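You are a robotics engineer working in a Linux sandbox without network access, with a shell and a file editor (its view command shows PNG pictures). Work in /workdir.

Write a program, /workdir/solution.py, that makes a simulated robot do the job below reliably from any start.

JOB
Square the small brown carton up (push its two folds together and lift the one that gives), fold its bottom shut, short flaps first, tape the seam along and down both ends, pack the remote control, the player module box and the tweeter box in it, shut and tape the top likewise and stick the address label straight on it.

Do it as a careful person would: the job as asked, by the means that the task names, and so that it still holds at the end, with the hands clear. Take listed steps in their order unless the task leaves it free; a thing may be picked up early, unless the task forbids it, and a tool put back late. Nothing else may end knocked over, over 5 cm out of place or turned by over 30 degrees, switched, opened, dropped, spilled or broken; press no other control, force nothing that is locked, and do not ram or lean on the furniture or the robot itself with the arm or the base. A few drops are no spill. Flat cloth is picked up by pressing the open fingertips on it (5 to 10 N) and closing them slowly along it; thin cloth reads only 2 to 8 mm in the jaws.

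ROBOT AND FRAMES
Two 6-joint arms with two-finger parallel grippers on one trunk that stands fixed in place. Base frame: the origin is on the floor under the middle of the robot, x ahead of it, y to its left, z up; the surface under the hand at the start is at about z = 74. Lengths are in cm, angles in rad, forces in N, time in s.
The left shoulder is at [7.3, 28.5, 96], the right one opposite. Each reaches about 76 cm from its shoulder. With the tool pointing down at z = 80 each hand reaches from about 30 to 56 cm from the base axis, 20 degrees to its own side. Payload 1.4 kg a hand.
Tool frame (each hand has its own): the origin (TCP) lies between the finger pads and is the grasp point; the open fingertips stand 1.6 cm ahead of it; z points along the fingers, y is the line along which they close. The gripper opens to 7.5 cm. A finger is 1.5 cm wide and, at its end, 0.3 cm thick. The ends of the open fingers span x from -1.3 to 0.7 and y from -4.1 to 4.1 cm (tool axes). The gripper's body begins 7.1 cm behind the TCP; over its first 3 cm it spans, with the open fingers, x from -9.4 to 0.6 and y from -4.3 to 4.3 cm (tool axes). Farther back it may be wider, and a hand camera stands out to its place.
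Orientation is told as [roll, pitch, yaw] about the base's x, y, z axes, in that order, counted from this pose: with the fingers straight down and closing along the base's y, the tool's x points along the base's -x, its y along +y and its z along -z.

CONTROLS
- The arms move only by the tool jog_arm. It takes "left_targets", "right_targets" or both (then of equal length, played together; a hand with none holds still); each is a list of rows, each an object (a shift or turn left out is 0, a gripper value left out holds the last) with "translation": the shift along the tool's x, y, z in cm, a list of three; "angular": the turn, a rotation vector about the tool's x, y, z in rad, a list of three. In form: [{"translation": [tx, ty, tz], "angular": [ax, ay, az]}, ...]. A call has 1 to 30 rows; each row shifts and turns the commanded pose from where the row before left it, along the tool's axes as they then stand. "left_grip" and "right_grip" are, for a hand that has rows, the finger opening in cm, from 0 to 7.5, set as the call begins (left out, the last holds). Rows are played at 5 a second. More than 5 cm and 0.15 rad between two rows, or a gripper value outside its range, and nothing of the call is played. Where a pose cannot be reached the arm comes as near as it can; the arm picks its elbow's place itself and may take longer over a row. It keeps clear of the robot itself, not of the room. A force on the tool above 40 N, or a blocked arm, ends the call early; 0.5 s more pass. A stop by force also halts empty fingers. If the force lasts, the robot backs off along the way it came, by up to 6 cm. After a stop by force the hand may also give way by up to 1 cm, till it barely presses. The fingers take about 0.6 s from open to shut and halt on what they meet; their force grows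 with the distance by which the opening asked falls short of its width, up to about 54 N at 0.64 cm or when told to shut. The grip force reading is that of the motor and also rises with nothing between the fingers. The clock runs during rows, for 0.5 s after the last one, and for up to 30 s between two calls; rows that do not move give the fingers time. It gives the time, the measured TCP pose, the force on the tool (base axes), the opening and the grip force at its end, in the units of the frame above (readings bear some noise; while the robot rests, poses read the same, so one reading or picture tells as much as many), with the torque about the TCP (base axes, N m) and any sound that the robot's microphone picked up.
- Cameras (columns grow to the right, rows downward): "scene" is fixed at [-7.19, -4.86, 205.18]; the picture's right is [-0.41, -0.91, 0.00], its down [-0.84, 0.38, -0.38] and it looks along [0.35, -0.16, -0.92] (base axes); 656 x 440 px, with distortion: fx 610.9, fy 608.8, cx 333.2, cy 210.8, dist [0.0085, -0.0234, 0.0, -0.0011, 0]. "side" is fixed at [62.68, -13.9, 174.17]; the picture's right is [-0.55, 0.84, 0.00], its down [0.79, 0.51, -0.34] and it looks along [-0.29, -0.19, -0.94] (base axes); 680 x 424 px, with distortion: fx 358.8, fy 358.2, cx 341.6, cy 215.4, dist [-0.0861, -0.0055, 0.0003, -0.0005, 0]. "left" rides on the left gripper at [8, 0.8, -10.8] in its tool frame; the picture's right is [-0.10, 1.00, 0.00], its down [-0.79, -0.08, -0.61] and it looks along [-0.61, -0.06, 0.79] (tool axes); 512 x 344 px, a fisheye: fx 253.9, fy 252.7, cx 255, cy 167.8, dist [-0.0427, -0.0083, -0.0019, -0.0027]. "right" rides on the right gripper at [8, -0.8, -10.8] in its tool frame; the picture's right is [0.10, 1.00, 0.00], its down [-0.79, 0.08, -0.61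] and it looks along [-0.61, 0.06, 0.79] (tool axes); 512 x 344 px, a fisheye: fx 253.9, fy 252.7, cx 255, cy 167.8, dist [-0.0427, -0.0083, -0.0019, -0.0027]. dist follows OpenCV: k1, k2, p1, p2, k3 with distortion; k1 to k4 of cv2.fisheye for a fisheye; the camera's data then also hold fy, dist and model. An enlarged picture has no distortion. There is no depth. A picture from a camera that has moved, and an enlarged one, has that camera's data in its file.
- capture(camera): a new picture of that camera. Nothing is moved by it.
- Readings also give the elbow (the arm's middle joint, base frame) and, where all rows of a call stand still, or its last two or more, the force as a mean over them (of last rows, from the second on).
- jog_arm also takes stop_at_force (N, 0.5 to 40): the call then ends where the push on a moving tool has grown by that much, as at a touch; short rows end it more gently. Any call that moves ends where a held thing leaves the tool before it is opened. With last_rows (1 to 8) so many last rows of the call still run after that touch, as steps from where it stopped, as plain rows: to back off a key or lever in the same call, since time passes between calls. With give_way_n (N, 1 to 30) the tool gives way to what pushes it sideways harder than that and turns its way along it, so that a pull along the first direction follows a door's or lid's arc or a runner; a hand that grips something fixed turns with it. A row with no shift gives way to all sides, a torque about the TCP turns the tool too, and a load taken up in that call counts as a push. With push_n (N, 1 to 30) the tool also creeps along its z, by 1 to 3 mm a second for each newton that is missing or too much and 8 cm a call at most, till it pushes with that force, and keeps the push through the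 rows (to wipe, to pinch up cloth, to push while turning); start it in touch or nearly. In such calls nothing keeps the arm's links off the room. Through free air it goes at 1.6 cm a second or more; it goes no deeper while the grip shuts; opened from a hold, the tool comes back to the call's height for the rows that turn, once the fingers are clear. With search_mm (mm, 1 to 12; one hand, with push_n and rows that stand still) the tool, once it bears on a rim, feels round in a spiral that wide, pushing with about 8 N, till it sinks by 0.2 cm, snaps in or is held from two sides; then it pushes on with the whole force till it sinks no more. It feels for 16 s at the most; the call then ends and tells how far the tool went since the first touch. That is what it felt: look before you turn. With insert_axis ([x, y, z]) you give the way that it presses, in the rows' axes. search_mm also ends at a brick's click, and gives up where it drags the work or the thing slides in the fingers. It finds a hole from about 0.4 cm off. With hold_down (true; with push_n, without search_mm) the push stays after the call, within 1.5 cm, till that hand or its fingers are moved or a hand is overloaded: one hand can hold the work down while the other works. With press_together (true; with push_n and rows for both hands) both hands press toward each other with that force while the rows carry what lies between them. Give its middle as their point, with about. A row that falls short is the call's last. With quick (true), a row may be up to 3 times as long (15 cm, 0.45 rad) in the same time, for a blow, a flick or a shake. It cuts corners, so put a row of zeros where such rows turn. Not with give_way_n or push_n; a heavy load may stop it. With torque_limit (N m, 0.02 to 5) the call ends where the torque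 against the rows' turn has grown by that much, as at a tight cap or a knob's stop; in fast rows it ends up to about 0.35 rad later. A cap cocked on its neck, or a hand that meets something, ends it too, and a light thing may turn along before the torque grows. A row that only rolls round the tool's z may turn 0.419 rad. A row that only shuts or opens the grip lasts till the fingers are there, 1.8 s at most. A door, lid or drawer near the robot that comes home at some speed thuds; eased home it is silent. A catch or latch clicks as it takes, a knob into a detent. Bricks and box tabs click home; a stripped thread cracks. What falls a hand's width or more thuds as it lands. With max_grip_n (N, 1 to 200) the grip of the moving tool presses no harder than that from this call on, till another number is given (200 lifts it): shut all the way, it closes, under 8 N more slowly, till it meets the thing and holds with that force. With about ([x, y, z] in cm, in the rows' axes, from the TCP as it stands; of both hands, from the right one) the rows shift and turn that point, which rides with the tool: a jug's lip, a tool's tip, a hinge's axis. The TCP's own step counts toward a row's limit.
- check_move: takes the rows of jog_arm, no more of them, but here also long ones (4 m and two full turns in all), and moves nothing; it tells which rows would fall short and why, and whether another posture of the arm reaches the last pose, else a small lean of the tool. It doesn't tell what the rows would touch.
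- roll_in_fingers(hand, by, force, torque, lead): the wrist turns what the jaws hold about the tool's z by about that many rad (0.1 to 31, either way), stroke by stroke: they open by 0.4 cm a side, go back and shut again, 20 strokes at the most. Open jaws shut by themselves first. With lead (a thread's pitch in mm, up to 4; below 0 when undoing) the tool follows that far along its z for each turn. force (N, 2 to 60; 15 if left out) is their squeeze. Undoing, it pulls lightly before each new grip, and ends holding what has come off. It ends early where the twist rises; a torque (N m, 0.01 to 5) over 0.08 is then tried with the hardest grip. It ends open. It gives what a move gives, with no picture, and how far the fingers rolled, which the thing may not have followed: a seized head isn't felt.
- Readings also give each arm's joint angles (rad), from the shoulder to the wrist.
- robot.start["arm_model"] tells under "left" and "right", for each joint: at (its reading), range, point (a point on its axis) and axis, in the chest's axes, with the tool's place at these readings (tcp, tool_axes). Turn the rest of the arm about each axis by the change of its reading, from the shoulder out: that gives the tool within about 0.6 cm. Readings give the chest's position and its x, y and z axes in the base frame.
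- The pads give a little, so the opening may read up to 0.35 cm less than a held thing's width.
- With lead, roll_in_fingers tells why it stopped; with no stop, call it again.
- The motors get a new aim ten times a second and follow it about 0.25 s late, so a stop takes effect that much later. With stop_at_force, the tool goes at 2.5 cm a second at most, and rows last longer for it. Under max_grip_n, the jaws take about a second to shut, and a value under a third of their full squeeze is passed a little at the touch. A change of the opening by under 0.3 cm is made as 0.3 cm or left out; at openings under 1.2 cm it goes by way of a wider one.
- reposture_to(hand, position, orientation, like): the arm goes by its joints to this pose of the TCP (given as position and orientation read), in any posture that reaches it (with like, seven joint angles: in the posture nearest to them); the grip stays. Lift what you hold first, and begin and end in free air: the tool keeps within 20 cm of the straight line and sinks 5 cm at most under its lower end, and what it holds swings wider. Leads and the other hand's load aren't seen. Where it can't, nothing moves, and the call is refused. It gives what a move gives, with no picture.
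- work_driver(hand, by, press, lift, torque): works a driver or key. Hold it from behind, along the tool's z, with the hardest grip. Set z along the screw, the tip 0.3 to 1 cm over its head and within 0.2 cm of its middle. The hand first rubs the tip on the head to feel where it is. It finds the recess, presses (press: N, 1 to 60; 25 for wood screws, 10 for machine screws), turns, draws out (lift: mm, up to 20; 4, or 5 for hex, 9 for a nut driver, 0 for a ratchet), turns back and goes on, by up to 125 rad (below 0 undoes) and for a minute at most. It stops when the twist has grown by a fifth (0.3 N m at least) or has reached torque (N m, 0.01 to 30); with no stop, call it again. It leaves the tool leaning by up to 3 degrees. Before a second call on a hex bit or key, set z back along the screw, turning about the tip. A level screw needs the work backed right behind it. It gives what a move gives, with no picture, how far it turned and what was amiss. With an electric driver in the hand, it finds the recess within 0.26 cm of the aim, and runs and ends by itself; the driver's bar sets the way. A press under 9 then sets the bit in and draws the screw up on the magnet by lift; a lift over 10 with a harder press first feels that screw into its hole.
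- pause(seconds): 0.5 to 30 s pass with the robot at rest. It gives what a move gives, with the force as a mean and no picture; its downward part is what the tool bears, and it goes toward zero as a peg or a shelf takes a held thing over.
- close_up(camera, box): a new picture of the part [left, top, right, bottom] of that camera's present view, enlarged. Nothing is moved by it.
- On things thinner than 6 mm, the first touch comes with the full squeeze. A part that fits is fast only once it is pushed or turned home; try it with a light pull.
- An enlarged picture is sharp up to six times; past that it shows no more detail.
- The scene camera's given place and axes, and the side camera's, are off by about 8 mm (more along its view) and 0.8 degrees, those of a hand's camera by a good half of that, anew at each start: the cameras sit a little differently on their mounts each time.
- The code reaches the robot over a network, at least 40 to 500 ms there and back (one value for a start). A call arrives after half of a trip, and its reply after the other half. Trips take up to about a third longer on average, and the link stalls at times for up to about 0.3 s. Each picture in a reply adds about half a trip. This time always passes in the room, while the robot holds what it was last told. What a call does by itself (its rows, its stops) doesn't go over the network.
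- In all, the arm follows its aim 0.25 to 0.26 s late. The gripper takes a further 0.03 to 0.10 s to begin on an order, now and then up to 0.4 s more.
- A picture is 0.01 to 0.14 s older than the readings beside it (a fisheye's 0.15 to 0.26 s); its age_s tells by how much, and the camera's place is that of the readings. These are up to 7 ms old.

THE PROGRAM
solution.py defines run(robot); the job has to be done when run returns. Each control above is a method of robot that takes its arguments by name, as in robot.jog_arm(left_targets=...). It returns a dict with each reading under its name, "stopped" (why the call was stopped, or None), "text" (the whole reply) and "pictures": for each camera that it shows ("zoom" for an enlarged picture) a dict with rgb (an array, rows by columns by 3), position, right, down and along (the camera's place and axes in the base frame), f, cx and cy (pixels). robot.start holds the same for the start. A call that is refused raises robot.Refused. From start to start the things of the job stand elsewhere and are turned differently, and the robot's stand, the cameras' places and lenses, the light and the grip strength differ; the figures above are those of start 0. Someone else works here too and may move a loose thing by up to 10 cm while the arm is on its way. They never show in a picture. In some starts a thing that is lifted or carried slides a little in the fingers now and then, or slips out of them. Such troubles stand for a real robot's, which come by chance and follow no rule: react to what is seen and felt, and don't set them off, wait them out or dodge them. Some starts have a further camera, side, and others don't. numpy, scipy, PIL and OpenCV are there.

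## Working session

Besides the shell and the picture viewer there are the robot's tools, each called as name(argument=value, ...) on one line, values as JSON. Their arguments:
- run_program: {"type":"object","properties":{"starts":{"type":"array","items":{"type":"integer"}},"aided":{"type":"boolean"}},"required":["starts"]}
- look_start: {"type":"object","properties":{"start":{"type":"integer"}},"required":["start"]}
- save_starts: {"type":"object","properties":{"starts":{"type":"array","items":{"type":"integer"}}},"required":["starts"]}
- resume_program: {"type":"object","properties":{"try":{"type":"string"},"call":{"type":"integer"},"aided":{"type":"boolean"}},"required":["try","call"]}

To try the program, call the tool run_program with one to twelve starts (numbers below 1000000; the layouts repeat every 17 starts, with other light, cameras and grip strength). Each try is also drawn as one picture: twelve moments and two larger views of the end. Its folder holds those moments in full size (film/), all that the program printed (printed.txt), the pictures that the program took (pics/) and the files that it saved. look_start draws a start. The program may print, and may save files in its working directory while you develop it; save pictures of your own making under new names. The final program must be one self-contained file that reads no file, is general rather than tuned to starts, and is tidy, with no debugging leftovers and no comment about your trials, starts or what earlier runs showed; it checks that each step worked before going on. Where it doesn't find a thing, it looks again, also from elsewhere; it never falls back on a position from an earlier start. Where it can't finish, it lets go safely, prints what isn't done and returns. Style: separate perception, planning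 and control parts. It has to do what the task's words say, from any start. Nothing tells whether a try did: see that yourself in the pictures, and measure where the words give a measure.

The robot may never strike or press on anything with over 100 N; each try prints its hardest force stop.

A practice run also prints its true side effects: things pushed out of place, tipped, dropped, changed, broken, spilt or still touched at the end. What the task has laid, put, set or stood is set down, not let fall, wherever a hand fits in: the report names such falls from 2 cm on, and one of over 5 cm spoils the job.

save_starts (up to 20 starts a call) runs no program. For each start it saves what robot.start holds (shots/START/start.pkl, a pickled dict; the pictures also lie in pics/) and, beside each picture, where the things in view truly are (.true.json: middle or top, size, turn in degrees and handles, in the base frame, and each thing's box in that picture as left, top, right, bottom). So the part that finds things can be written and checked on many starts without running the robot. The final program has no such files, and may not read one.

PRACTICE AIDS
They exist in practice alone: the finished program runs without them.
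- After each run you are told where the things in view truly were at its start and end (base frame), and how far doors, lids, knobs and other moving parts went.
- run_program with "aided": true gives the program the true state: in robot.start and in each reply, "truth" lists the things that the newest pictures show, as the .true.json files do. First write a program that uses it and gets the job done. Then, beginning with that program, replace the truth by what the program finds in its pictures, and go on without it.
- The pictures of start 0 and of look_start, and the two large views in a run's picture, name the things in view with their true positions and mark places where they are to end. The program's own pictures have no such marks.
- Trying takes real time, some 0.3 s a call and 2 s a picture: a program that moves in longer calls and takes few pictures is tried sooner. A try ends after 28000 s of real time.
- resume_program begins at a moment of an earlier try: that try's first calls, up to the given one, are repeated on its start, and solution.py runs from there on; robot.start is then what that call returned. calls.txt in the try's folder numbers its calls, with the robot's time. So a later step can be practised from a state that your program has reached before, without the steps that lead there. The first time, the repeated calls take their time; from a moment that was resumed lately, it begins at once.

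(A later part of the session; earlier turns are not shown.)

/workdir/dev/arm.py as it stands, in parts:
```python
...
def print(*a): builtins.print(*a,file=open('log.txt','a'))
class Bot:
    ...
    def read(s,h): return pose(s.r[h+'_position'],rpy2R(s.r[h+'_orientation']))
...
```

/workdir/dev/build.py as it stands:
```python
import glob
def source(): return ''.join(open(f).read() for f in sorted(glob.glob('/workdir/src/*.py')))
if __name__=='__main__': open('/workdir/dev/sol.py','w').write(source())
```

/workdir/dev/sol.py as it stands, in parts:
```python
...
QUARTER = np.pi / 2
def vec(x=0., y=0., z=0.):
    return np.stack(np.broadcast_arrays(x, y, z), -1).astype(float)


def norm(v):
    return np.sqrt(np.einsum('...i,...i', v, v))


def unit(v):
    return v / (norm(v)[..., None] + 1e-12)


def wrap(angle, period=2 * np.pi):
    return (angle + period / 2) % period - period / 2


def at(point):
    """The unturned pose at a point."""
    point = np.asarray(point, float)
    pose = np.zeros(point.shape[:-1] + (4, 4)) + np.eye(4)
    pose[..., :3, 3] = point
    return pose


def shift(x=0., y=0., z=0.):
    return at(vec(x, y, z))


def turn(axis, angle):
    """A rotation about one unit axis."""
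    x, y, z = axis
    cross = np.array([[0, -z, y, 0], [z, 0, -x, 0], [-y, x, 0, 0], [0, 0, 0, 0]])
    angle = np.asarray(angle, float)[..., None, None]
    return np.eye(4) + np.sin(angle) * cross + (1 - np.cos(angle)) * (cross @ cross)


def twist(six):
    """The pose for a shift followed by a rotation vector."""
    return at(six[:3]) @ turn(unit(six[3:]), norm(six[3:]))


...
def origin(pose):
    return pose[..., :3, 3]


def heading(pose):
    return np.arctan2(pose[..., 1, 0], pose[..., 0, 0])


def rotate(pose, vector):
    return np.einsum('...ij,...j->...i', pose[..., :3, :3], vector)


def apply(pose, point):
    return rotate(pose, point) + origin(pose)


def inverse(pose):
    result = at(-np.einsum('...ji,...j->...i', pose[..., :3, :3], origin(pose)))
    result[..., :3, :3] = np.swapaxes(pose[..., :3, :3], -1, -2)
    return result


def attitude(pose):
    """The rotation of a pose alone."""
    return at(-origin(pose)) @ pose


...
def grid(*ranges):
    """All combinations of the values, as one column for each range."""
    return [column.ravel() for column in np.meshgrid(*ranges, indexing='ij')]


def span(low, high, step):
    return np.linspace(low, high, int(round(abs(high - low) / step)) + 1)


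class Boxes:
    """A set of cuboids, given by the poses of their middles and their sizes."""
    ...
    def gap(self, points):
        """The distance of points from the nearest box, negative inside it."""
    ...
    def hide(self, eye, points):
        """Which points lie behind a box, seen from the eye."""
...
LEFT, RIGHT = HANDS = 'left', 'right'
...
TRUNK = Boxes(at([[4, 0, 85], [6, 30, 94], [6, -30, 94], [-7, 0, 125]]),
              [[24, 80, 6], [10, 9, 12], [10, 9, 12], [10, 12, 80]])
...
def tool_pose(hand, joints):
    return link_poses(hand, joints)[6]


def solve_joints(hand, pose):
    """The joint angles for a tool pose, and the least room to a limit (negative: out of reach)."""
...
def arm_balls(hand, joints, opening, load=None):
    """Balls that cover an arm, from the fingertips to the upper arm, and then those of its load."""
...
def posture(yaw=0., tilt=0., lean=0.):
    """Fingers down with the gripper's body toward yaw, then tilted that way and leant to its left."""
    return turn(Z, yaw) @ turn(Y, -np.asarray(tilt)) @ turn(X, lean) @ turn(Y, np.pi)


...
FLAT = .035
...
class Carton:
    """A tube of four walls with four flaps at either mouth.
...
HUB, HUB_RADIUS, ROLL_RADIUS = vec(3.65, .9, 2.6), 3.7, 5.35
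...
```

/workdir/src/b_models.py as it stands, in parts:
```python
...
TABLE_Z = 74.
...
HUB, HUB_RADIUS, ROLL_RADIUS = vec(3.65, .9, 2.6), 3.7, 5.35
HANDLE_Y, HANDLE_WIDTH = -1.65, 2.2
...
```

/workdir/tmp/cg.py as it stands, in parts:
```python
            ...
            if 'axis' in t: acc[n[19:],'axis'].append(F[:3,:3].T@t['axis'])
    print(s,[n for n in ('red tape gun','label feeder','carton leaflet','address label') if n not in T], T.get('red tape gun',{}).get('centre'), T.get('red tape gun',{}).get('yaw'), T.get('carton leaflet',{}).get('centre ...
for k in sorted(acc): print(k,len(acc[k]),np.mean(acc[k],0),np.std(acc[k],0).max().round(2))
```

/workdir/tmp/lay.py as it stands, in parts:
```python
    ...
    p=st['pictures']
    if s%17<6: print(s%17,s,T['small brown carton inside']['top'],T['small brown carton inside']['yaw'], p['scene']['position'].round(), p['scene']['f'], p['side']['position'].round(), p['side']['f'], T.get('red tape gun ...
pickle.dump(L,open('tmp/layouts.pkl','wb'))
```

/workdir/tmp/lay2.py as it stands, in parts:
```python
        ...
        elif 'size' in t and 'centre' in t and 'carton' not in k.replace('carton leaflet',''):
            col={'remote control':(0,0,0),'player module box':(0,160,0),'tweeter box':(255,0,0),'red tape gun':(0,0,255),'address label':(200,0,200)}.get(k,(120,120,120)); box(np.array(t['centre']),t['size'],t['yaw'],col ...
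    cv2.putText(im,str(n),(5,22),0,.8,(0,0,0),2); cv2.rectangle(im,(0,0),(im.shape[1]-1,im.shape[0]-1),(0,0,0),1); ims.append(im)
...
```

View /workdir/tmp/a.png

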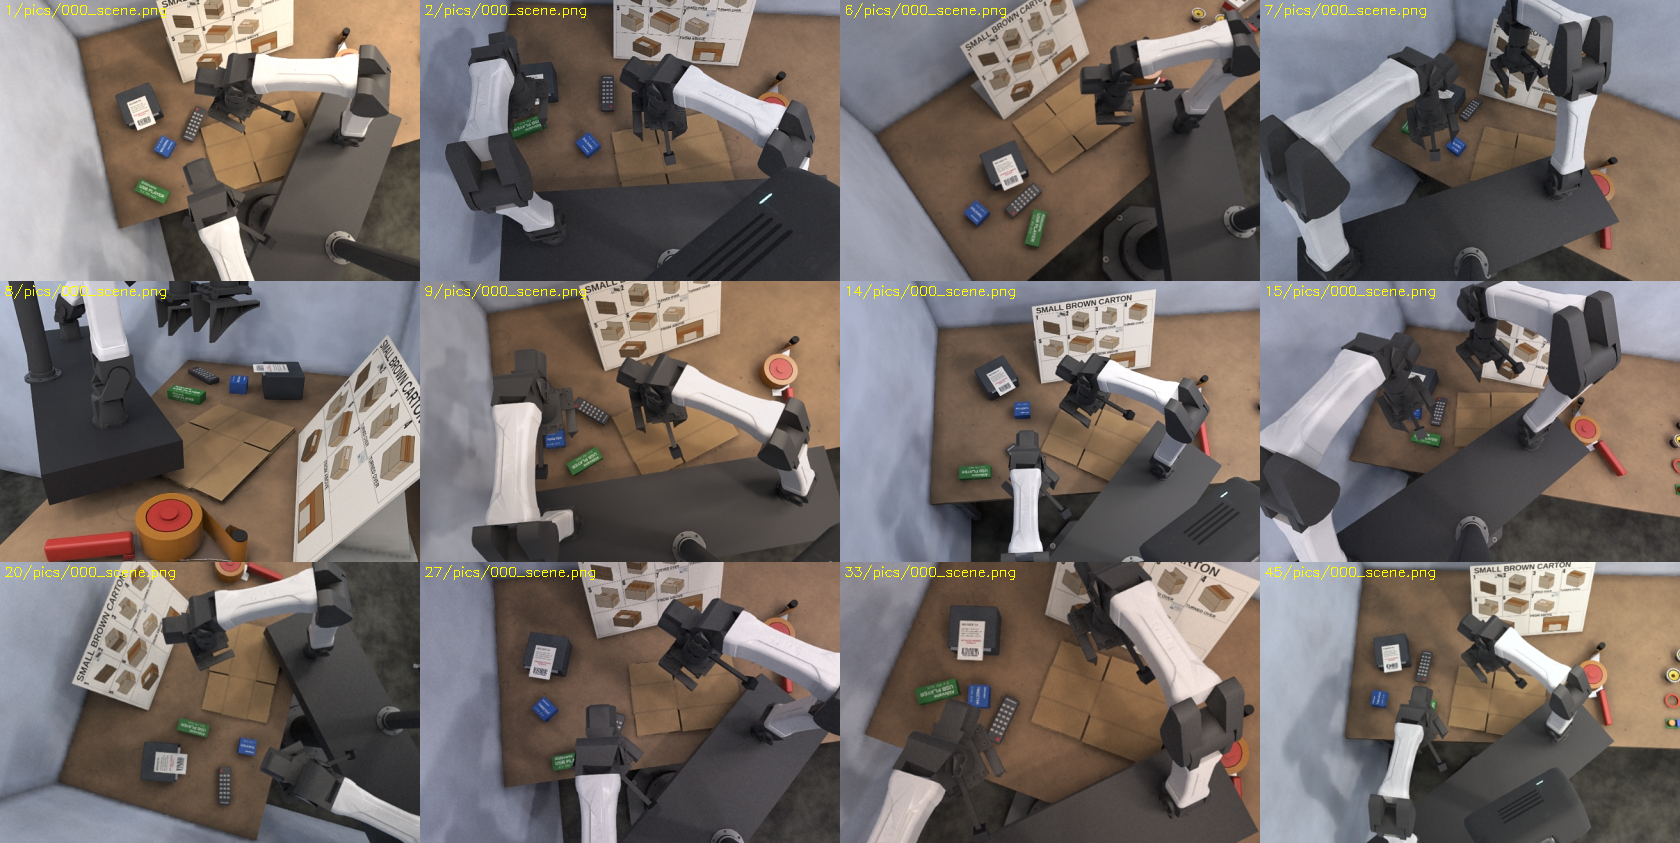

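```bash
cd /workdir; cat > src/c1_pictures.py <<'E'


# =============================================================================
# Perception: cameras and their calibration
# =============================================================================

class Calibration:
    """What has been learnt of the errors of the joint readings and of the cameras' places.

    For an arm these are six joint offsets, the sag of shoulder and elbow, and the
    shift and turn of its camera; for a fixed camera, its shift and turn.
    """
    ARM_DOUBT = [.008, .008, .008, .045, .045, .06, .008, .008, .35, .35, .35, .007, .007, .007]
    CAMERA_DOUBT = [.8, .8, 1.1, .012, .012, .012]
    DOUBT = np.array(2 * ARM_DOUBT + 2 * CAMERA_DOUBT)
    PART = {LEFT: slice(0, 14), RIGHT: slice(14, 28), 'scene': slice(28, 34), 'side': slice(34, 40)}
    LENS = vec(8, 0, -10.8)

    def __init__(self, errors=None, certainty=None):
        self.errors = np.zeros(len(self.DOUBT)) if errors is None else errors
        self.certainty = np.diag(self.DOUBT ** -2) if certainty is None else certainty

    def offsets(self, hand, joints):
        """The true joint angles less the read ones."""
        errors = self.errors[self.PART[hand]]
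        upper, fore = np.sin(joints[1]), np.sin(joints[1] + joints[2] - .24)
        return errors[:6] + [0, errors[6] * (upper + fore - 1.3), errors[7] * (fore - .9), 0, 0, 0]

    def true_joints(self, hand, joints):
        return joints + self.offsets(hand, joints)

    def camera_pose(self, picture):
        errors = self.errors[self.PART[picture.camera]]
        if picture.camera not in HANDS:
            return at(origin(picture.given)) @ twist(errors) @ attitude(picture.given)
        hand = picture.camera
        tool = tool_pose(hand, self.true_joints(hand, picture.joints[hand]))
        return tool @ at(self.LENS) @ twist(errors[8:]) @ at(-self.LENS) @ picture.given


def read_pose(readings, hand):
    pose = at(readings[hand + '_position'])
    pose[:3, :3] = Rotation.from_euler('xyz', readings[hand + '_orientation']).as_matrix()
    return pose @ posture()


class Picture:
    """A picture with its camera, and with the state that the arms were in."""

    def __init__(self, camera, data, readings, calibration, loads=None):
        self.camera = camera
        self.rgb = data['rgb']
        self.focal = np.array([data['f'], data.get('fy', data['f'])])
        self.centre = np.array([data['cx'], data['cy']])
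        self.fisheye = data.get('model') == 'fisheye'
        self.distortion = np.array(data.get('dist', np.zeros(5)))
        self.joints = {hand: solve_joints(hand, read_pose(readings, hand))[0] for hand in HANDS}
        self.openings = {hand: readings[hand + '_grip_width'] for hand in HANDS}
        self.loads = dict(loads or {})
        self.given = at(data['position'])
        self.given[:3, :3] = Rotation.from_matrix(np.transpose([data['right'], data['down'], data['along']])).as_matrix()
        if camera in HANDS:
            self.given = inverse(read_pose(readings, camera)) @ self.given
        self.valid = self._lit_area()
        self.place(calibration)
        self.colours = self._colours()

    def place(self, calibration):
        self.pose = calibration.camera_pose(self)
        balls = []
        for hand in HANDS:
            joints = calibration.true_joints(hand, self.joints[hand])
            arm = arm_balls(hand, joints, self.openings[hand], self.loads.get(hand))
            balls.append(arm + [0, 0, 0, .3 if hand == self.camera else .9])
        balls = np.concatenate(balls)
        self.balls = balls[norm(balls[:, :3] - origin(self.pose)) > balls[:, 3] + 2]

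    def _lit_area(self):
        """The pixels that are not in the black rim of a fisheye."""
        valid = np.zeros(self.rgb.shape[:2], np.uint8)
        lit = cv2.blur(self.rgb.max(2), (5, 5)) > (16 if self.fisheye else -1)
        if lit.any():
            cv2.fillConvexPoly(valid, cv2.convexHull(cv2.findNonZero(lit.astype(np.uint8))), 1)
        return cv2.erode(valid, np.ones((11, 11)), borderValue=0)

    def _colours(self):
        """Warmth, yellowness and lightness of each pixel, as logarithms counted from the table's."""
        red, green, blue = cv2.split(np.log(cv2.GaussianBlur(np.float32(self.rgb), (0, 0), .8) + 4))
        return cv2.merge([red - blue, green - .7 * blue - .3 * red, (red + green + blue) / 3])

    def project(self, points):
        x, y, z = np.moveaxis((points - origin(self.pose)) @ self.pose[:3, :3], -1, 0)
        k = self.distortion
        if self.fisheye:
            radius = np.sqrt(x * x + y * y) + 1e-9
            angle = np.arctan2(radius, z)
            square = np.minimum(angle * angle, 2)
            scale = angle * (1 + square * (k[0] + square * (k[1] + square * (k[2] + square * k[3])))) / radius
            plane = x * scale, y * scale
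        else:
            x, y = x / np.maximum(z, 1e-3), y / np.maximum(z, 1e-3)
            square = np.minimum(x * x + y * y, 2.5)
            scale = 1 + square * (k[0] + square * (k[1] + square * k[4])) + np.clip(2 * (k[2] * y + k[3] * x), -.1, .1)
            plane = x * scale + k[3] * square, y * scale + k[2] * square
        return np.stack(plane, -1) * self.focal + self.centre

    def shows(self, points, obstacles=Boxes()):
        """Which points are in the picture and not hidden by the robot or the obstacles."""
        shown = pick(self.valid, self.project(points)) > 0
        eye, points = origin(self.pose), points[shown]
        centres, radii = np.float32(self.balls[:, :3] - eye), np.float32(self.balls[:, 3])
        along = np.float32(unit(points - eye)) @ centres.T
        behind_arm = (along > np.sqrt(norm(centres) ** 2 - radii ** 2)) & (along < np.float32(norm(points - eye))[:, None])
        shown[shown] = ~behind_arm.any(1) & ~(obstacles + TRUNK).hide(eye, points)
        return shown


def pick(image, pixels):
    """The nearest pixels' values; outside the image, those of its border."""
    columns = np.clip(pixels[..., 0] + .5, 0, image.shape[1] - 1).astype(np.int32)
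    return image[np.clip(pixels[..., 1] + .5, 0, image.shape[0] - 1).astype(np.int32), columns]
E
python3 dev/build.py; cat > dev/data.py <<'E'
import sys,pickle,json,glob,time,os; sys.path.insert(0,'/workdir/dev'); sys.dont_write_bytecode=True
from sol import *
np.set_printoptions(precision=2,suppress=True,linewidth=200)
D=np.radians
M=pickle.load(open('/workdir/tmp/M.pkl','rb'))
def tpose(t): return at(t['centre'])@turn(Z,D(t['yaw']))
def true_flat(n):
    t=M[n%17]['small brown carton inside']; p=apply(at(t['top'])@turn(Z,D(t['yaw'])),vec(7,4.2)); return Carton(p[0],p[1],D(t['yaw']),False,FLAT)
def start_pics(n,cal=None):
    s=pickle.load(open(f'/workdir/shots/{n}/start.pkl','rb')); cal=cal or Calibration()
    return [Picture(c,d,s,cal) for c,d in s['pictures'].items()]
def montage(ims,cols,w,out='/workdir/tmp/a.png'):
    h=int(w*ims[0].shape[0]/ims[0].shape[1]); ims=[cv2.resize(i if i.ndim==3 else cv2.merge([i]*3),(w,h),interpolation=cv2.INTER_AREA) for i in ims]; ims+=[ims[0]*0]*(-len(ims)%cols)
    cv2.imwrite(out,np.vstack([np.hstack(ims[i:i+cols]) for i in range(0,len(ims),cols)])[...,::-1])
def u8(a,lo,hi): return np.uint8(np.clip((np.nan_to_num(a,nan=lo)-lo)/(hi-lo),0,1)*255)
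E
cat > tmp/c1.py <<'E'
import sys; sys.path.insert(0,'/workdir/dev')
from data import *
R={}
for n in range(51):
    T=M[n%17]; C=true_flat(n)
    for p in start_pics(n):
        def col(P,mn=8):
            s=p.shows(P); return pick(p.colours,p.project(P[s])) if s.sum()>=mn else None
        a,b=grid(span(-24,24,1),span(-19,19,1)); ring=(abs(a)>20)|(abs(b)>15); ins=(abs(a)<14)&(abs(b)<9)
        t=col(apply(C.foot,vec(a,b)[ring]),80)
        if t is None: continue
        t=t[(t[:,0]>.2)&(abs(t[:,1])<.3)]; tm=np.median(t,0); k='H' if p.camera in HANDS else 'F'
        R.setdefault(k+'table abs',[]).append(tm); R.setdefault(k+'table sd',[]).append(np.median(abs(t-tm),0)*1.5)
        c=col(apply(C.foot,vec(a,b,1)[ins]),60)
        if c is not None: R.setdefault(k+'card',[]).append(np.median(c,0)-tm); R.setdefault(k+'card sd',[]).append(np.median(abs(c-np.median(c,0)),0)*1.5)
        if k=='H': continue
        a,b=grid(span(-.3,.3,.1),span(-.3,.3,.1))
        for nm in('remote control','player module box','tweeter box','address label','label feeder'):
            if nm in T:
                c=col(apply(tpose(T[nm]),(vec(a,b,.5) if nm!='label feeder' else vec(a,.33+b/10,.5))*T[nm]['size']),30)
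                if c is not None: R.setdefault(nm,[]).append(np.median(c,0)-tm)
        if 'red tape gun' in T:
            G=tpose(T['red tape gun']); an=span(0,6.2,.2)
            for nm,r in(('hub',2),('roll',4.6)):
                c=col(apply(G,HUB+r*vec(np.cos(an),np.sin(an))),25)
                if c is not None: R.setdefault(nm,[]).append(np.median(c,0)-tm)
for k,v in sorted(R.items()): print(k.ljust(18),len(v),*np.percentile(v,[2,15,50,85,98],axis=0).T)
E
python3 tmp/c1.py
```

```text
Fcard              101 [0.07 0.09 0.11 0.12 0.13] [0.05 0.05 0.06 0.07 0.07] [-0.13 -0.01  0.08  0.17  0.22]
Fcard sd           101 [0.01 0.01 0.02 0.02 0.03] [0.01 0.01 0.01 0.01 0.02] [0.05 0.06 0.1  0.14 0.19]
Ftable abs         102 [0.3  0.36 0.42 0.49 0.56] [0.05 0.07 0.09 0.11 0.14] [4.36 4.44 4.57 4.71 4.83]
Ftable sd          102 [0.01 0.01 0.02 0.03 0.04] [0.01 0.01 0.01 0.01 0.02] [0.09 0.11 0.15 0.2  0.24]
Hcard              99 [0.06 0.08 0.09 0.1  0.11] [0.04 0.05 0.06 0.06 0.07] [-0.15 -0.03  0.05  0.12  0.23]
Hcard sd           99 [0.01 0.01 0.02 0.02 0.03] [0.01 0.01 0.01 0.01 0.01] [0.04 0.07 0.1  0.16 0.19]
Htable abs         102 [0.28 0.37 0.45 0.52 0.56] [0.06 0.07 0.1  0.12 0.14] [4.38 4.46 4.61 4.76 4.88]
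Htable sd          102 [0.01 0.01 0.02 0.04 0.09] [0.   0.01 0.01 0.02 0.04] [0.07 0.11 0.15 0.21 0.26]
address label      84 [-0.56 -0.42 -0.4  -0.39 -0.36] [-0.14 -0.1  -0.09 -0.09 -0.08] [0.2  0.53 0.63 0.71 0.85]
hub                36 [0.17 0.27 0.34 0.63 0.77] [-0.36 -0.34 -0.27 -0.24 -0.22] [-0.1  -0.02  0.22  0.29  0.41]
label feeder       62 [-0.6  -0.58 -0.54 -0.52 -0.33] [-0.15 -0.14 -0.13 -0.12 -0.08] [-0.55 -0.5  -0.39 -0.29 -0.13]
player module box  76 [-0.52 -0.48 -0.45 -0.42 -0.11] [-0.02  0.23  0.26  0.32  0.38] [-0.44 -0.29 -0.08  0.06  0.19]
remote control     88 [-0.48 -0.46 -0.42 -0.4  -0.23] [-0.14 -0.12 -0.11 -0.09 -0.08] [-0.59 -0.3  -0.14  0.02  0.22]
roll               31 [0.1  0.19 0.37 0.68 0.78] [-0.05  0.04  0.08  0.18  0.3 ] [-0.04  0.06  0.27  0.36  0.5 ]
tweeter box        78 [-1.52 -1.39 -1.24 -1.11 -0.35] [-0.36 -0.34 -0.33 -0.3  -0.1 ] [-0.35 -0.21 -0.1   0.01  0.13]
```

```bash
cd /workdir; python3 - <<'E'
import re
s=open('src/c1_pictures.py').read()
s=s.replace('''    def __init__(self, errors=None, certainty=None):
        self.errors = np.zeros(len(self.DOUBT)) if errors is None else errors
        self.certainty = np.diag(self.DOUBT ** -2) if certainty is None else certainty
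''','''    def __init__(self, errors=None):
        self.errors = np.zeros(len(self.DOUBT)) if errors is None else errors
        self.certainty = np.diag(self.DOUBT ** -2)
        self.table_colours = {}
''')
s=s.replace('''        self.colours = self._colours()
''','''        self.colours = log_colours(self.rgb)
        if camera not in calibration.table_colours:
            calibration.table_colours[camera] = table_colour(self.colours[self.valid > 0])
        self.colours -= calibration.table_colours[camera]
''')
i=s.index('    def _colours(self)'); j=s.index('    def project')
s=s[:i]+s[j:]
s=s.replace('''class Picture:''','''def log_colours(rgb):
    """The warmth, yellowness and lightness of each pixel, as logarithms."""
    red, green, blue = cv2.split(np.log(cv2.GaussianBlur(np.float32(rgb), (0, 0), .8) + 4))
    return cv2.merge([red - blue, green - .7 * blue - .3 * red, (red + green + blue) / 3])


def table_colour(colours):
    """The table is the commonest brown, or the paler of two, since card is a step warmer and yellower."""
    counts = np.histogram2d(*colours[::3, :2].T, (span(.2, .8, .01), span(0, .25, .01)))[0]
    counts = ndimage.gaussian_filter(counts, (2.5, 1))
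    warmth, yellowness = peak(counts[:-10, :-6] + .9 * counts[10:, 6:])
    alike = np.all(np.abs(colours[:, :2] - [.205 + warmth / 100, .005 + yellowness / 100]) < [.06, .025], 1)
    return np.median(colours[alike], 0) if alike.any() else np.float32([.43, .09, 4.6])


def peak(values):
    return np.unravel_index(np.argmax(values), values.shape)


# The least and the greatest warmth, yellowness and lightness, counted from the table's.
COLOURS = {'table': ((-.14, -.045, -1), (.1, .03, .7)),
           'card': ((-.03, .03, -1.3), (.26, .13, .8)),
           'brown': ((-.14, -.045, -1.3), (.26, .13, .8)),
           'tape': ((.24, .04, -1.3), (1.5, .5, 1)),
           'white': ((-.52, -.15, .3), (-.22, -.02, 2)),
           'dark': ((-.7, -.2, -2), (-.28, -.04, .1)),
           'grey': ((-.58, -.18, -1), (-.25, -.04, .45)),
           'green': ((-.9, .08, -1.5), (-.15, .9, .8)),
           'blue': ((-2.5, -.7, -1.5), (-.85, -.15, .5)),
           'red': ((.03, -.7, -1.2), (1.8, -.14, .8))}


def likeness(colours, kind):
    """From 0 to 1: how well colours fit a kind."""
    low, high = np.float32(COLOURS[kind])
    return np.clip((np.minimum(colours - low, high - colours) / np.float32([.08, .03, .2])).min(-1) + .5, 0, 1)


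class Picture:''')
open('src/c1_pictures.py','w').write(s)
E
cat >> src/b_models.py <<'E'

# The things to pack: their sizes, with the jaws closing along y, and their colours.
GOODS = {'remote control': (vec(12.5, 4.2, 1.9), 'grey'),
         'player module box': (vec(10.5, 4.2, 2.8), 'green'),
         'tweeter box': (vec(5.6, 5.2, 3.6), 'blue')}

# The label's x runs from its free end onto the feeder.
LABEL, LABEL_Z = vec(10, 6.2, .04), 7.5
FEEDER, FEEDER_AHEAD = vec(11.8, 12, 7.45), 3.25

# The leaflet leans back, toward its y, from its lower edge.
LEAFLET, LEAFLET_LEAN = vec(42, .4, 29), .43


def standing(foot, size):
    """A box that stands on a pose."""
    return Boxes(foot @ shift(z=size[2] / 2), size)


def on_table(x, y, yaw):
    return shift(x, y, TABLE_Z) @ turn(Z, yaw)
E
cat > src/c2_search.py <<'E'


# =============================================================================
# Perception: searching the table for things by their colours and shapes
# =============================================================================

MAP_X, MAP_Y = span(-20, 100, 1), span(-100, 60, 1)
MAP = vec(MAP_X[:, None], MAP_Y, TABLE_Z)


class Overview:
    """Pictures merged into maps of 1 cm cells, as seen from straight above."""

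    def __init__(self, pictures, obstacles=Boxes()):
        self.pictures, self.obstacles = pictures, obstacles
        self.layers = {}

    def layer(self, height):
        """Each picture's colours at a height above the table, and where it shows any."""
        if height not in self.layers:
            points = MAP + height * Z
            self.layers[height] = (np.array([pick(p.colours, p.project(points)) for p in self.pictures]),
                                   np.array([p.shows(points, self.obstacles) for p in self.pictures]))
        return self.layers[height]

    def evidence(self, kind, height):
        """From -1 to 1: whether this colour is seen at this height; 0 where nothing is seen."""
        colours, shown = self.layer(height)
        return np.float32(((2 * likeness(colours, kind) - 1) * shown).sum(0) / (shown.sum(0) + .2))

    def match(self, pattern, yaws, allowed=True):
        """Where a pattern fits best, as x, y and yaw, and how well, from -1 to 1.

        A pattern is a list of patches: colour, height, points in the plane, weight.
        """
        maps = [self.evidence(kind, height) for kind, height, _, _ in pattern]
        reach = int(max(norm(points).max() for _, _, points, _ in pattern)) + 1
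        scores = np.zeros((len(yaws),) + MAP.shape[:2], np.float32)
        for score, yaw in zip(scores, yaws):
            for evidence, (_, _, points, weight) in zip(maps, pattern):
                kernel = np.zeros((2 * reach + 1,) * 2, np.float32)
                cells = np.rint(rotate(turn(Z, yaw), points)).astype(int) + reach
                np.add.at(kernel, (cells[:, 0], cells[:, 1]), weight / len(points))
                score += cv2.filter2D(evidence, -1, kernel, borderType=cv2.BORDER_CONSTANT)
        scores = np.where(allowed, scores / sum(abs(patch[3]) for patch in pattern), -1)
        turned, row, column = peak(scores)
        return np.array([MAP_X[row], MAP_Y[column], yaws[turned]]), scores.max()

    def table(self):
        """The table's near left corner, with x along its near edge, and its depth."""
        colours, shown = self.layer(0)
        brown = ndimage.binary_opening(((likeness(colours, 'brown') > .5) & shown).any(0), np.ones((3, 3)))
        votes = np.where(brown, 1., -.8 * shown.any(0)).ravel()
        best = -np.inf, None, None
        for yaw in np.radians(span(-165, -60, 1.5)):
            along, deep = np.rint(rotate(turn(Z, -yaw), MAP)).reshape(-1, 3).T[:2].astype(int) + 150
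            cells = np.bincount(along * 300 + deep, votes, 300 * 300).reshape(300, 300)
            sums = cells[::-1].cumsum(0)[::-1].cumsum(1)
            gains = sums - np.minimum.accumulate(sums, 1)
            left, back = peak(gains)
            if gains.max() > best[0]:
                front = np.argmin(sums[left, :back + 1])
                best = gains.max(), on_table(0, 0, yaw) @ shift(left - 150.5, front - 149.5), back - front
        return best[1:]


def patch(length, width, middle=vec()):
    """Points that fill a rectangle."""
    return vec(*grid(span(.25, length - .25, .5) - length / 2, span(.25, width - .25, .5) - width / 2)) + middle


def rim(length, width, middle=vec(), breadth=2.):
    """Points that surround a rectangle."""
    points = patch(length + 2 * breadth, width + 2 * breadth)
    return points[np.any(np.abs(points[:, :2]) > [length / 2 + .3, width / 2 + .3], 1)] + middle


def ring(inner, outer, middle):
    points = patch(2 * outer, 2 * outer)
    return points[(norm(points) > inner) & (norm(points) < outer)] + middle * [1, 1, 0]


def goods_pattern(name):
    (length, width, height), colour = GOODS[name]
    return [(colour, round(height), patch(length, width), 1), (colour, round(height), rim(length, width), -1)]


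FLAT_PATTERN = [('card', 1, patch(34, 23.6), 1), ('card', 1, rim(34, 23.6, breadth=3), -.7)]
GUN_PATTERN = [('red', 5, ring(0, HUB_RADIUS, HUB), 1), ('red', 5, ring(4.3, 6.5, HUB), -.5),
               ('red', 4, patch(13, HANDLE_WIDTH, vec(-8.7, HANDLE_Y)), 1),
               ('red', 4, rim(11, 4, vec(-10.5, HANDLE_Y)), -.5)]
LABEL_PATTERN = [('white', LABEL_Z, patch(*LABEL[:2]), 1), ('white', LABEL_Z, rim(*LABEL[:2]), -.5),
                 ('dark', LABEL_Z, np.concatenate([patch(10, 2, vec(3.5, 4.5)), patch(10, 2, vec(3.5, -4.5)),
                                                   patch(3, 7, vec(7))]), 1)]
LEAFLET_PATTERN = ([('white', z, patch(42, 1, vec(0, z * np.tan(LEAFLET_LEAN))), .5) for z in (1, 12, 24)]
                   + [('white', z, np.concatenate([patch(3, 1, vec(x, z * np.tan(LEAFLET_LEAN))) for x in (-23, 23)]), -.1)
                      for z in (1, 12, 24)]
                   + [('brown', 0, patch(42, 2, vec(0, -2)), .4)])
E
python3 dev/build.py; cat > tmp/c2.py <<'E'
import sys; sys.path.insert(0,'/workdir/dev')
from data import *
ims=[]
def err(x,P,per=2*np.pi): return f'{norm(x[:2]-origin(P)[:2]):4.1f}/{np.degrees(wrap(x[2]-heading(P),per)):3.0f}'
for n in map(int,sys.argv[1:]):
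    t0=time.time(); T=M[n%17]; ps=start_pics(n); ps=[p for p in ps if p.camera not in HANDS]; o=Overview(ps); out=[]
    x,s=o.match(LEAFLET_PATTERN,D(span(-170,-55,3))); Lf=on_table(*x)
    out.append(f'leaf {s:.2f} '+(err(x,tpose(T['carton leaflet'])@shift(y=-9.5)) if 'carton leaflet' in T else '   ?    '))
    LB=standing(Lf@turn(X,-LEAFLET_LEAN),LEAFLET); o=Overview(ps,LB)
    tb,d=o.table(); out.append(f'tab {origin(tb)[:2].round()} {np.degrees(heading(tb)):.0f} {d}')
    x,s=o.match(FLAT_PATTERN,D(span(-210,-33,3))); out.append(f'flat {s:.2f} '+err(x,true_flat(n).foot))
    x,s=o.match(GUN_PATTERN,D(span(-180,174,6))); out.append(f'gun {s:.2f} '+(err(x,tpose(T['red tape gun'])) if 'red tape gun' in T else '   ?    '))
    x,s=o.match(LABEL_PATTERN,D(span(-180,170,10))); out.append(f'lab {s:.2f} '+err(x,tpose(T['address label'])@turn(Z,QUARTER)))
    loc=apply(inverse(tb),MAP); ok=(loc[...,0]>2)&(loc[...,1]>2)&(loc[...,1]<d-2)&(standing(on_table(*x)@shift(2.),FEEDER+[3,0,0]).gap(MAP+Z)>0)&(MAP[...,1]>-60)
    for g in GOODS:
        x,s=o.match(goods_pattern(g),D(span(0,170,10)),ok); out.append(f'{g[0]} {s:.2f} '+err(x,tpose(T[g])@turn(Z,QUARTER*(g[0]=='r')),np.pi/(1+(g[0]=='t'))))
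    print(n,'|'.join(out),round(time.time()-t0,1))
    p=ps[1]; im=p.rgb.copy()
    for P in(apply(tb,np.array([[100,0,0],[50,0,0],[0,0,0],[0,d,0],[50,d,0],[100,d,0]])),apply(LB.poses[0],np.array([[1,0,1],[1,0,-1],[-1,0,-1],[-1,0,1],[1,0,1]])*LEAFLET/2),apply(TRUNK.poses[0],np.array([[1,1,1],[1,-1,1],[1,-1,-1],[1,-1,1],[-1,-1,1],[-1,1,1],[1,1,1]])*TRUNK.sizes[0]/2)):
        cv2.polylines(im,[np.int32(p.project(P))],False,(0,255,0),1)
    ims.append(im)
montage(ims[:12],4,420)
E
python3 tmp/c2.py $(seq 0 16)
```

```text
0 leaf 0.39  0.5/  0|tab [55. 21.] -135 68|flat 0.65  1.4/  3|gun 0.33  0.9/  2|lab 0.48  1.0/  1|r 0.55  0.9/ -6|p 0.66  0.0/ -4|t 0.55  1.1/  6 1.4
1 leaf 0.40  2.1/  2|tab [56. 24.] -138 69|flat 0.65  0.6/ -1|gun 0.13 22.3/ 28|lab 0.71  0.4/ -9|r 0.69  1.4/ -4|p 0.79  1.3/ -2|t 0.71  1.7/ -9 1.3
2 leaf 0.39    ?    |tab [17. 55.] -96 69|flat 0.60  0.6/  1|gun 0.66  1.2/  0|lab 0.72  0.6/ -4|r 0.72  0.4/  2|p 0.64  0.8/  1|t 0.77  1.0/  2 1.3
3 leaf 0.40  1.3/  0|tab [48. 18.] -130 70|flat 0.56  1.2/  5|gun 0.71  2.2/ -4|lab 0.72  1.3/  0|r 0.71  0.8/ -4|p 0.82  0.9/ -1|t 0.73  0.2/ -5 1.3
4 leaf 0.43  0.5/  2|tab [54. 30.] -134 69|flat 0.74  0.9/ -1|gun 0.66  0.5/  3|lab 0.75  0.4/  3|r 0.68  0.1/ -4|p 0.75  0.9/ -1|t 0.68  1.5/  3 1.3
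5 leaf 0.38  0.5/ -3|tab [52. 37.] -130 71|flat 0.60  0.8/  2|gun 0.45  0.4/ -3|lab 0.71  1.3/ -7|r 0.63  0.7/  0|p 0.43  0.8/  2|t 0.36  2.3/  1 1.3
6 leaf 0.41  0.8/ -2|tab [64. 22.] -142 70|flat 0.78  1.1/  0|gun 0.54  0.7/  0|lab 0.76  0.3/ -4|r 0.66  0.9/ -3|p 0.71  0.8/  4|t 0.66  0.8/  1 1.3
7 leaf 0.33 30.1/ 57|tab [45. 25.] -135 68|flat 0.45  0.4/  0|gun 0.29    ?    |lab 0.56  0.3/ -4|r 0.70  0.5/  3|p 0.69  0.8/  3|t 0.68  1.0/  5 1.3
8 leaf 0.44    ?    |tab [44. 23.] -130 67|flat 0.54  1.2/  3|gun 0.66    ?    |lab 0.65  0.8/ -3|r 0.67  3.7/ -2|p 0.59  0.9/  0|t 0.56  1.5/ -6 1.3
9 leaf 0.39    ?    |tab [12. 53.] -88 68|flat 0.72  0.7/  0|gun 0.43    ?    |lab 0.43  2.9/ -8|r 0.74  1.6/  0|p 0.72  2.3/ -2|t 0.39  2.3/ 11 1.3
10 leaf 0.37  1.5/  6|tab [51. 32.] -130 69|flat 0.55  2.0/  0|gun 0.56  1.8/  2|lab 0.55  1.9/ -2|r 0.57 36.0/-73|p 0.50  1.7/ -2|t 0.46  1.7/ 43 1.3
11 leaf 0.40  2.6/ -1|tab [53. 27.] -130 69|flat 0.60  1.3/  0|gun 0.62  1.3/  6|lab 0.44  2.0/ -1|r 0.51 32.4/  9|p 0.53  6.3/-74|t 0.54  1.4/ -4 1.3
12 leaf 0.40    ?    |tab [26. 47.] -93 68|flat 0.82  1.1/ -1|gun 0.72  1.2/ -1|lab 0.74  1.3/ -1|r 0.72  1.1/ -1|p 0.75  1.2/ -3|t 0.76  1.7/ -5 1.3
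13 leaf 0.42  1.7/  0|tab [56. 30.] -129 69|flat 0.73  1.5/  2|gun 0.71  1.4/  5|lab 0.77  1.9/ -2|r 0.67  1.5/  5|p 0.71  1.6/  4|t 0.80  1.2/ -4 1.3
14 leaf 0.44  0.6/ -1|tab [58. 24.] -136 69|flat 0.67  0.4/  0|gun 0.61  1.1/ -4|lab 0.71  0.7/ -2|r 0.66  1.1/  2|p 0.71  0.2/ -3|t 0.66  1.1/ -3 1.3
15 leaf 0.27 29.1/ 72|tab [40. 22.] -136 68|flat 0.41  0.2/  1|gun 0.54    ?    |lab 0.44  0.8/  2|r 0.56  0.5/ -4|p 0.51  1.0/  7|t 0.31 44.6/ 35 1.3
16 leaf 0.26  1.8/  2|tab [51. 35.] -135 70|flat 0.73  2.2/  1|gun 0.63    ?    |lab 0.63  2.7/ -3|r 0.61  3.1/  0|p 0.71  2.1/  0|t 0.57  2.3/ 27 1.3
```

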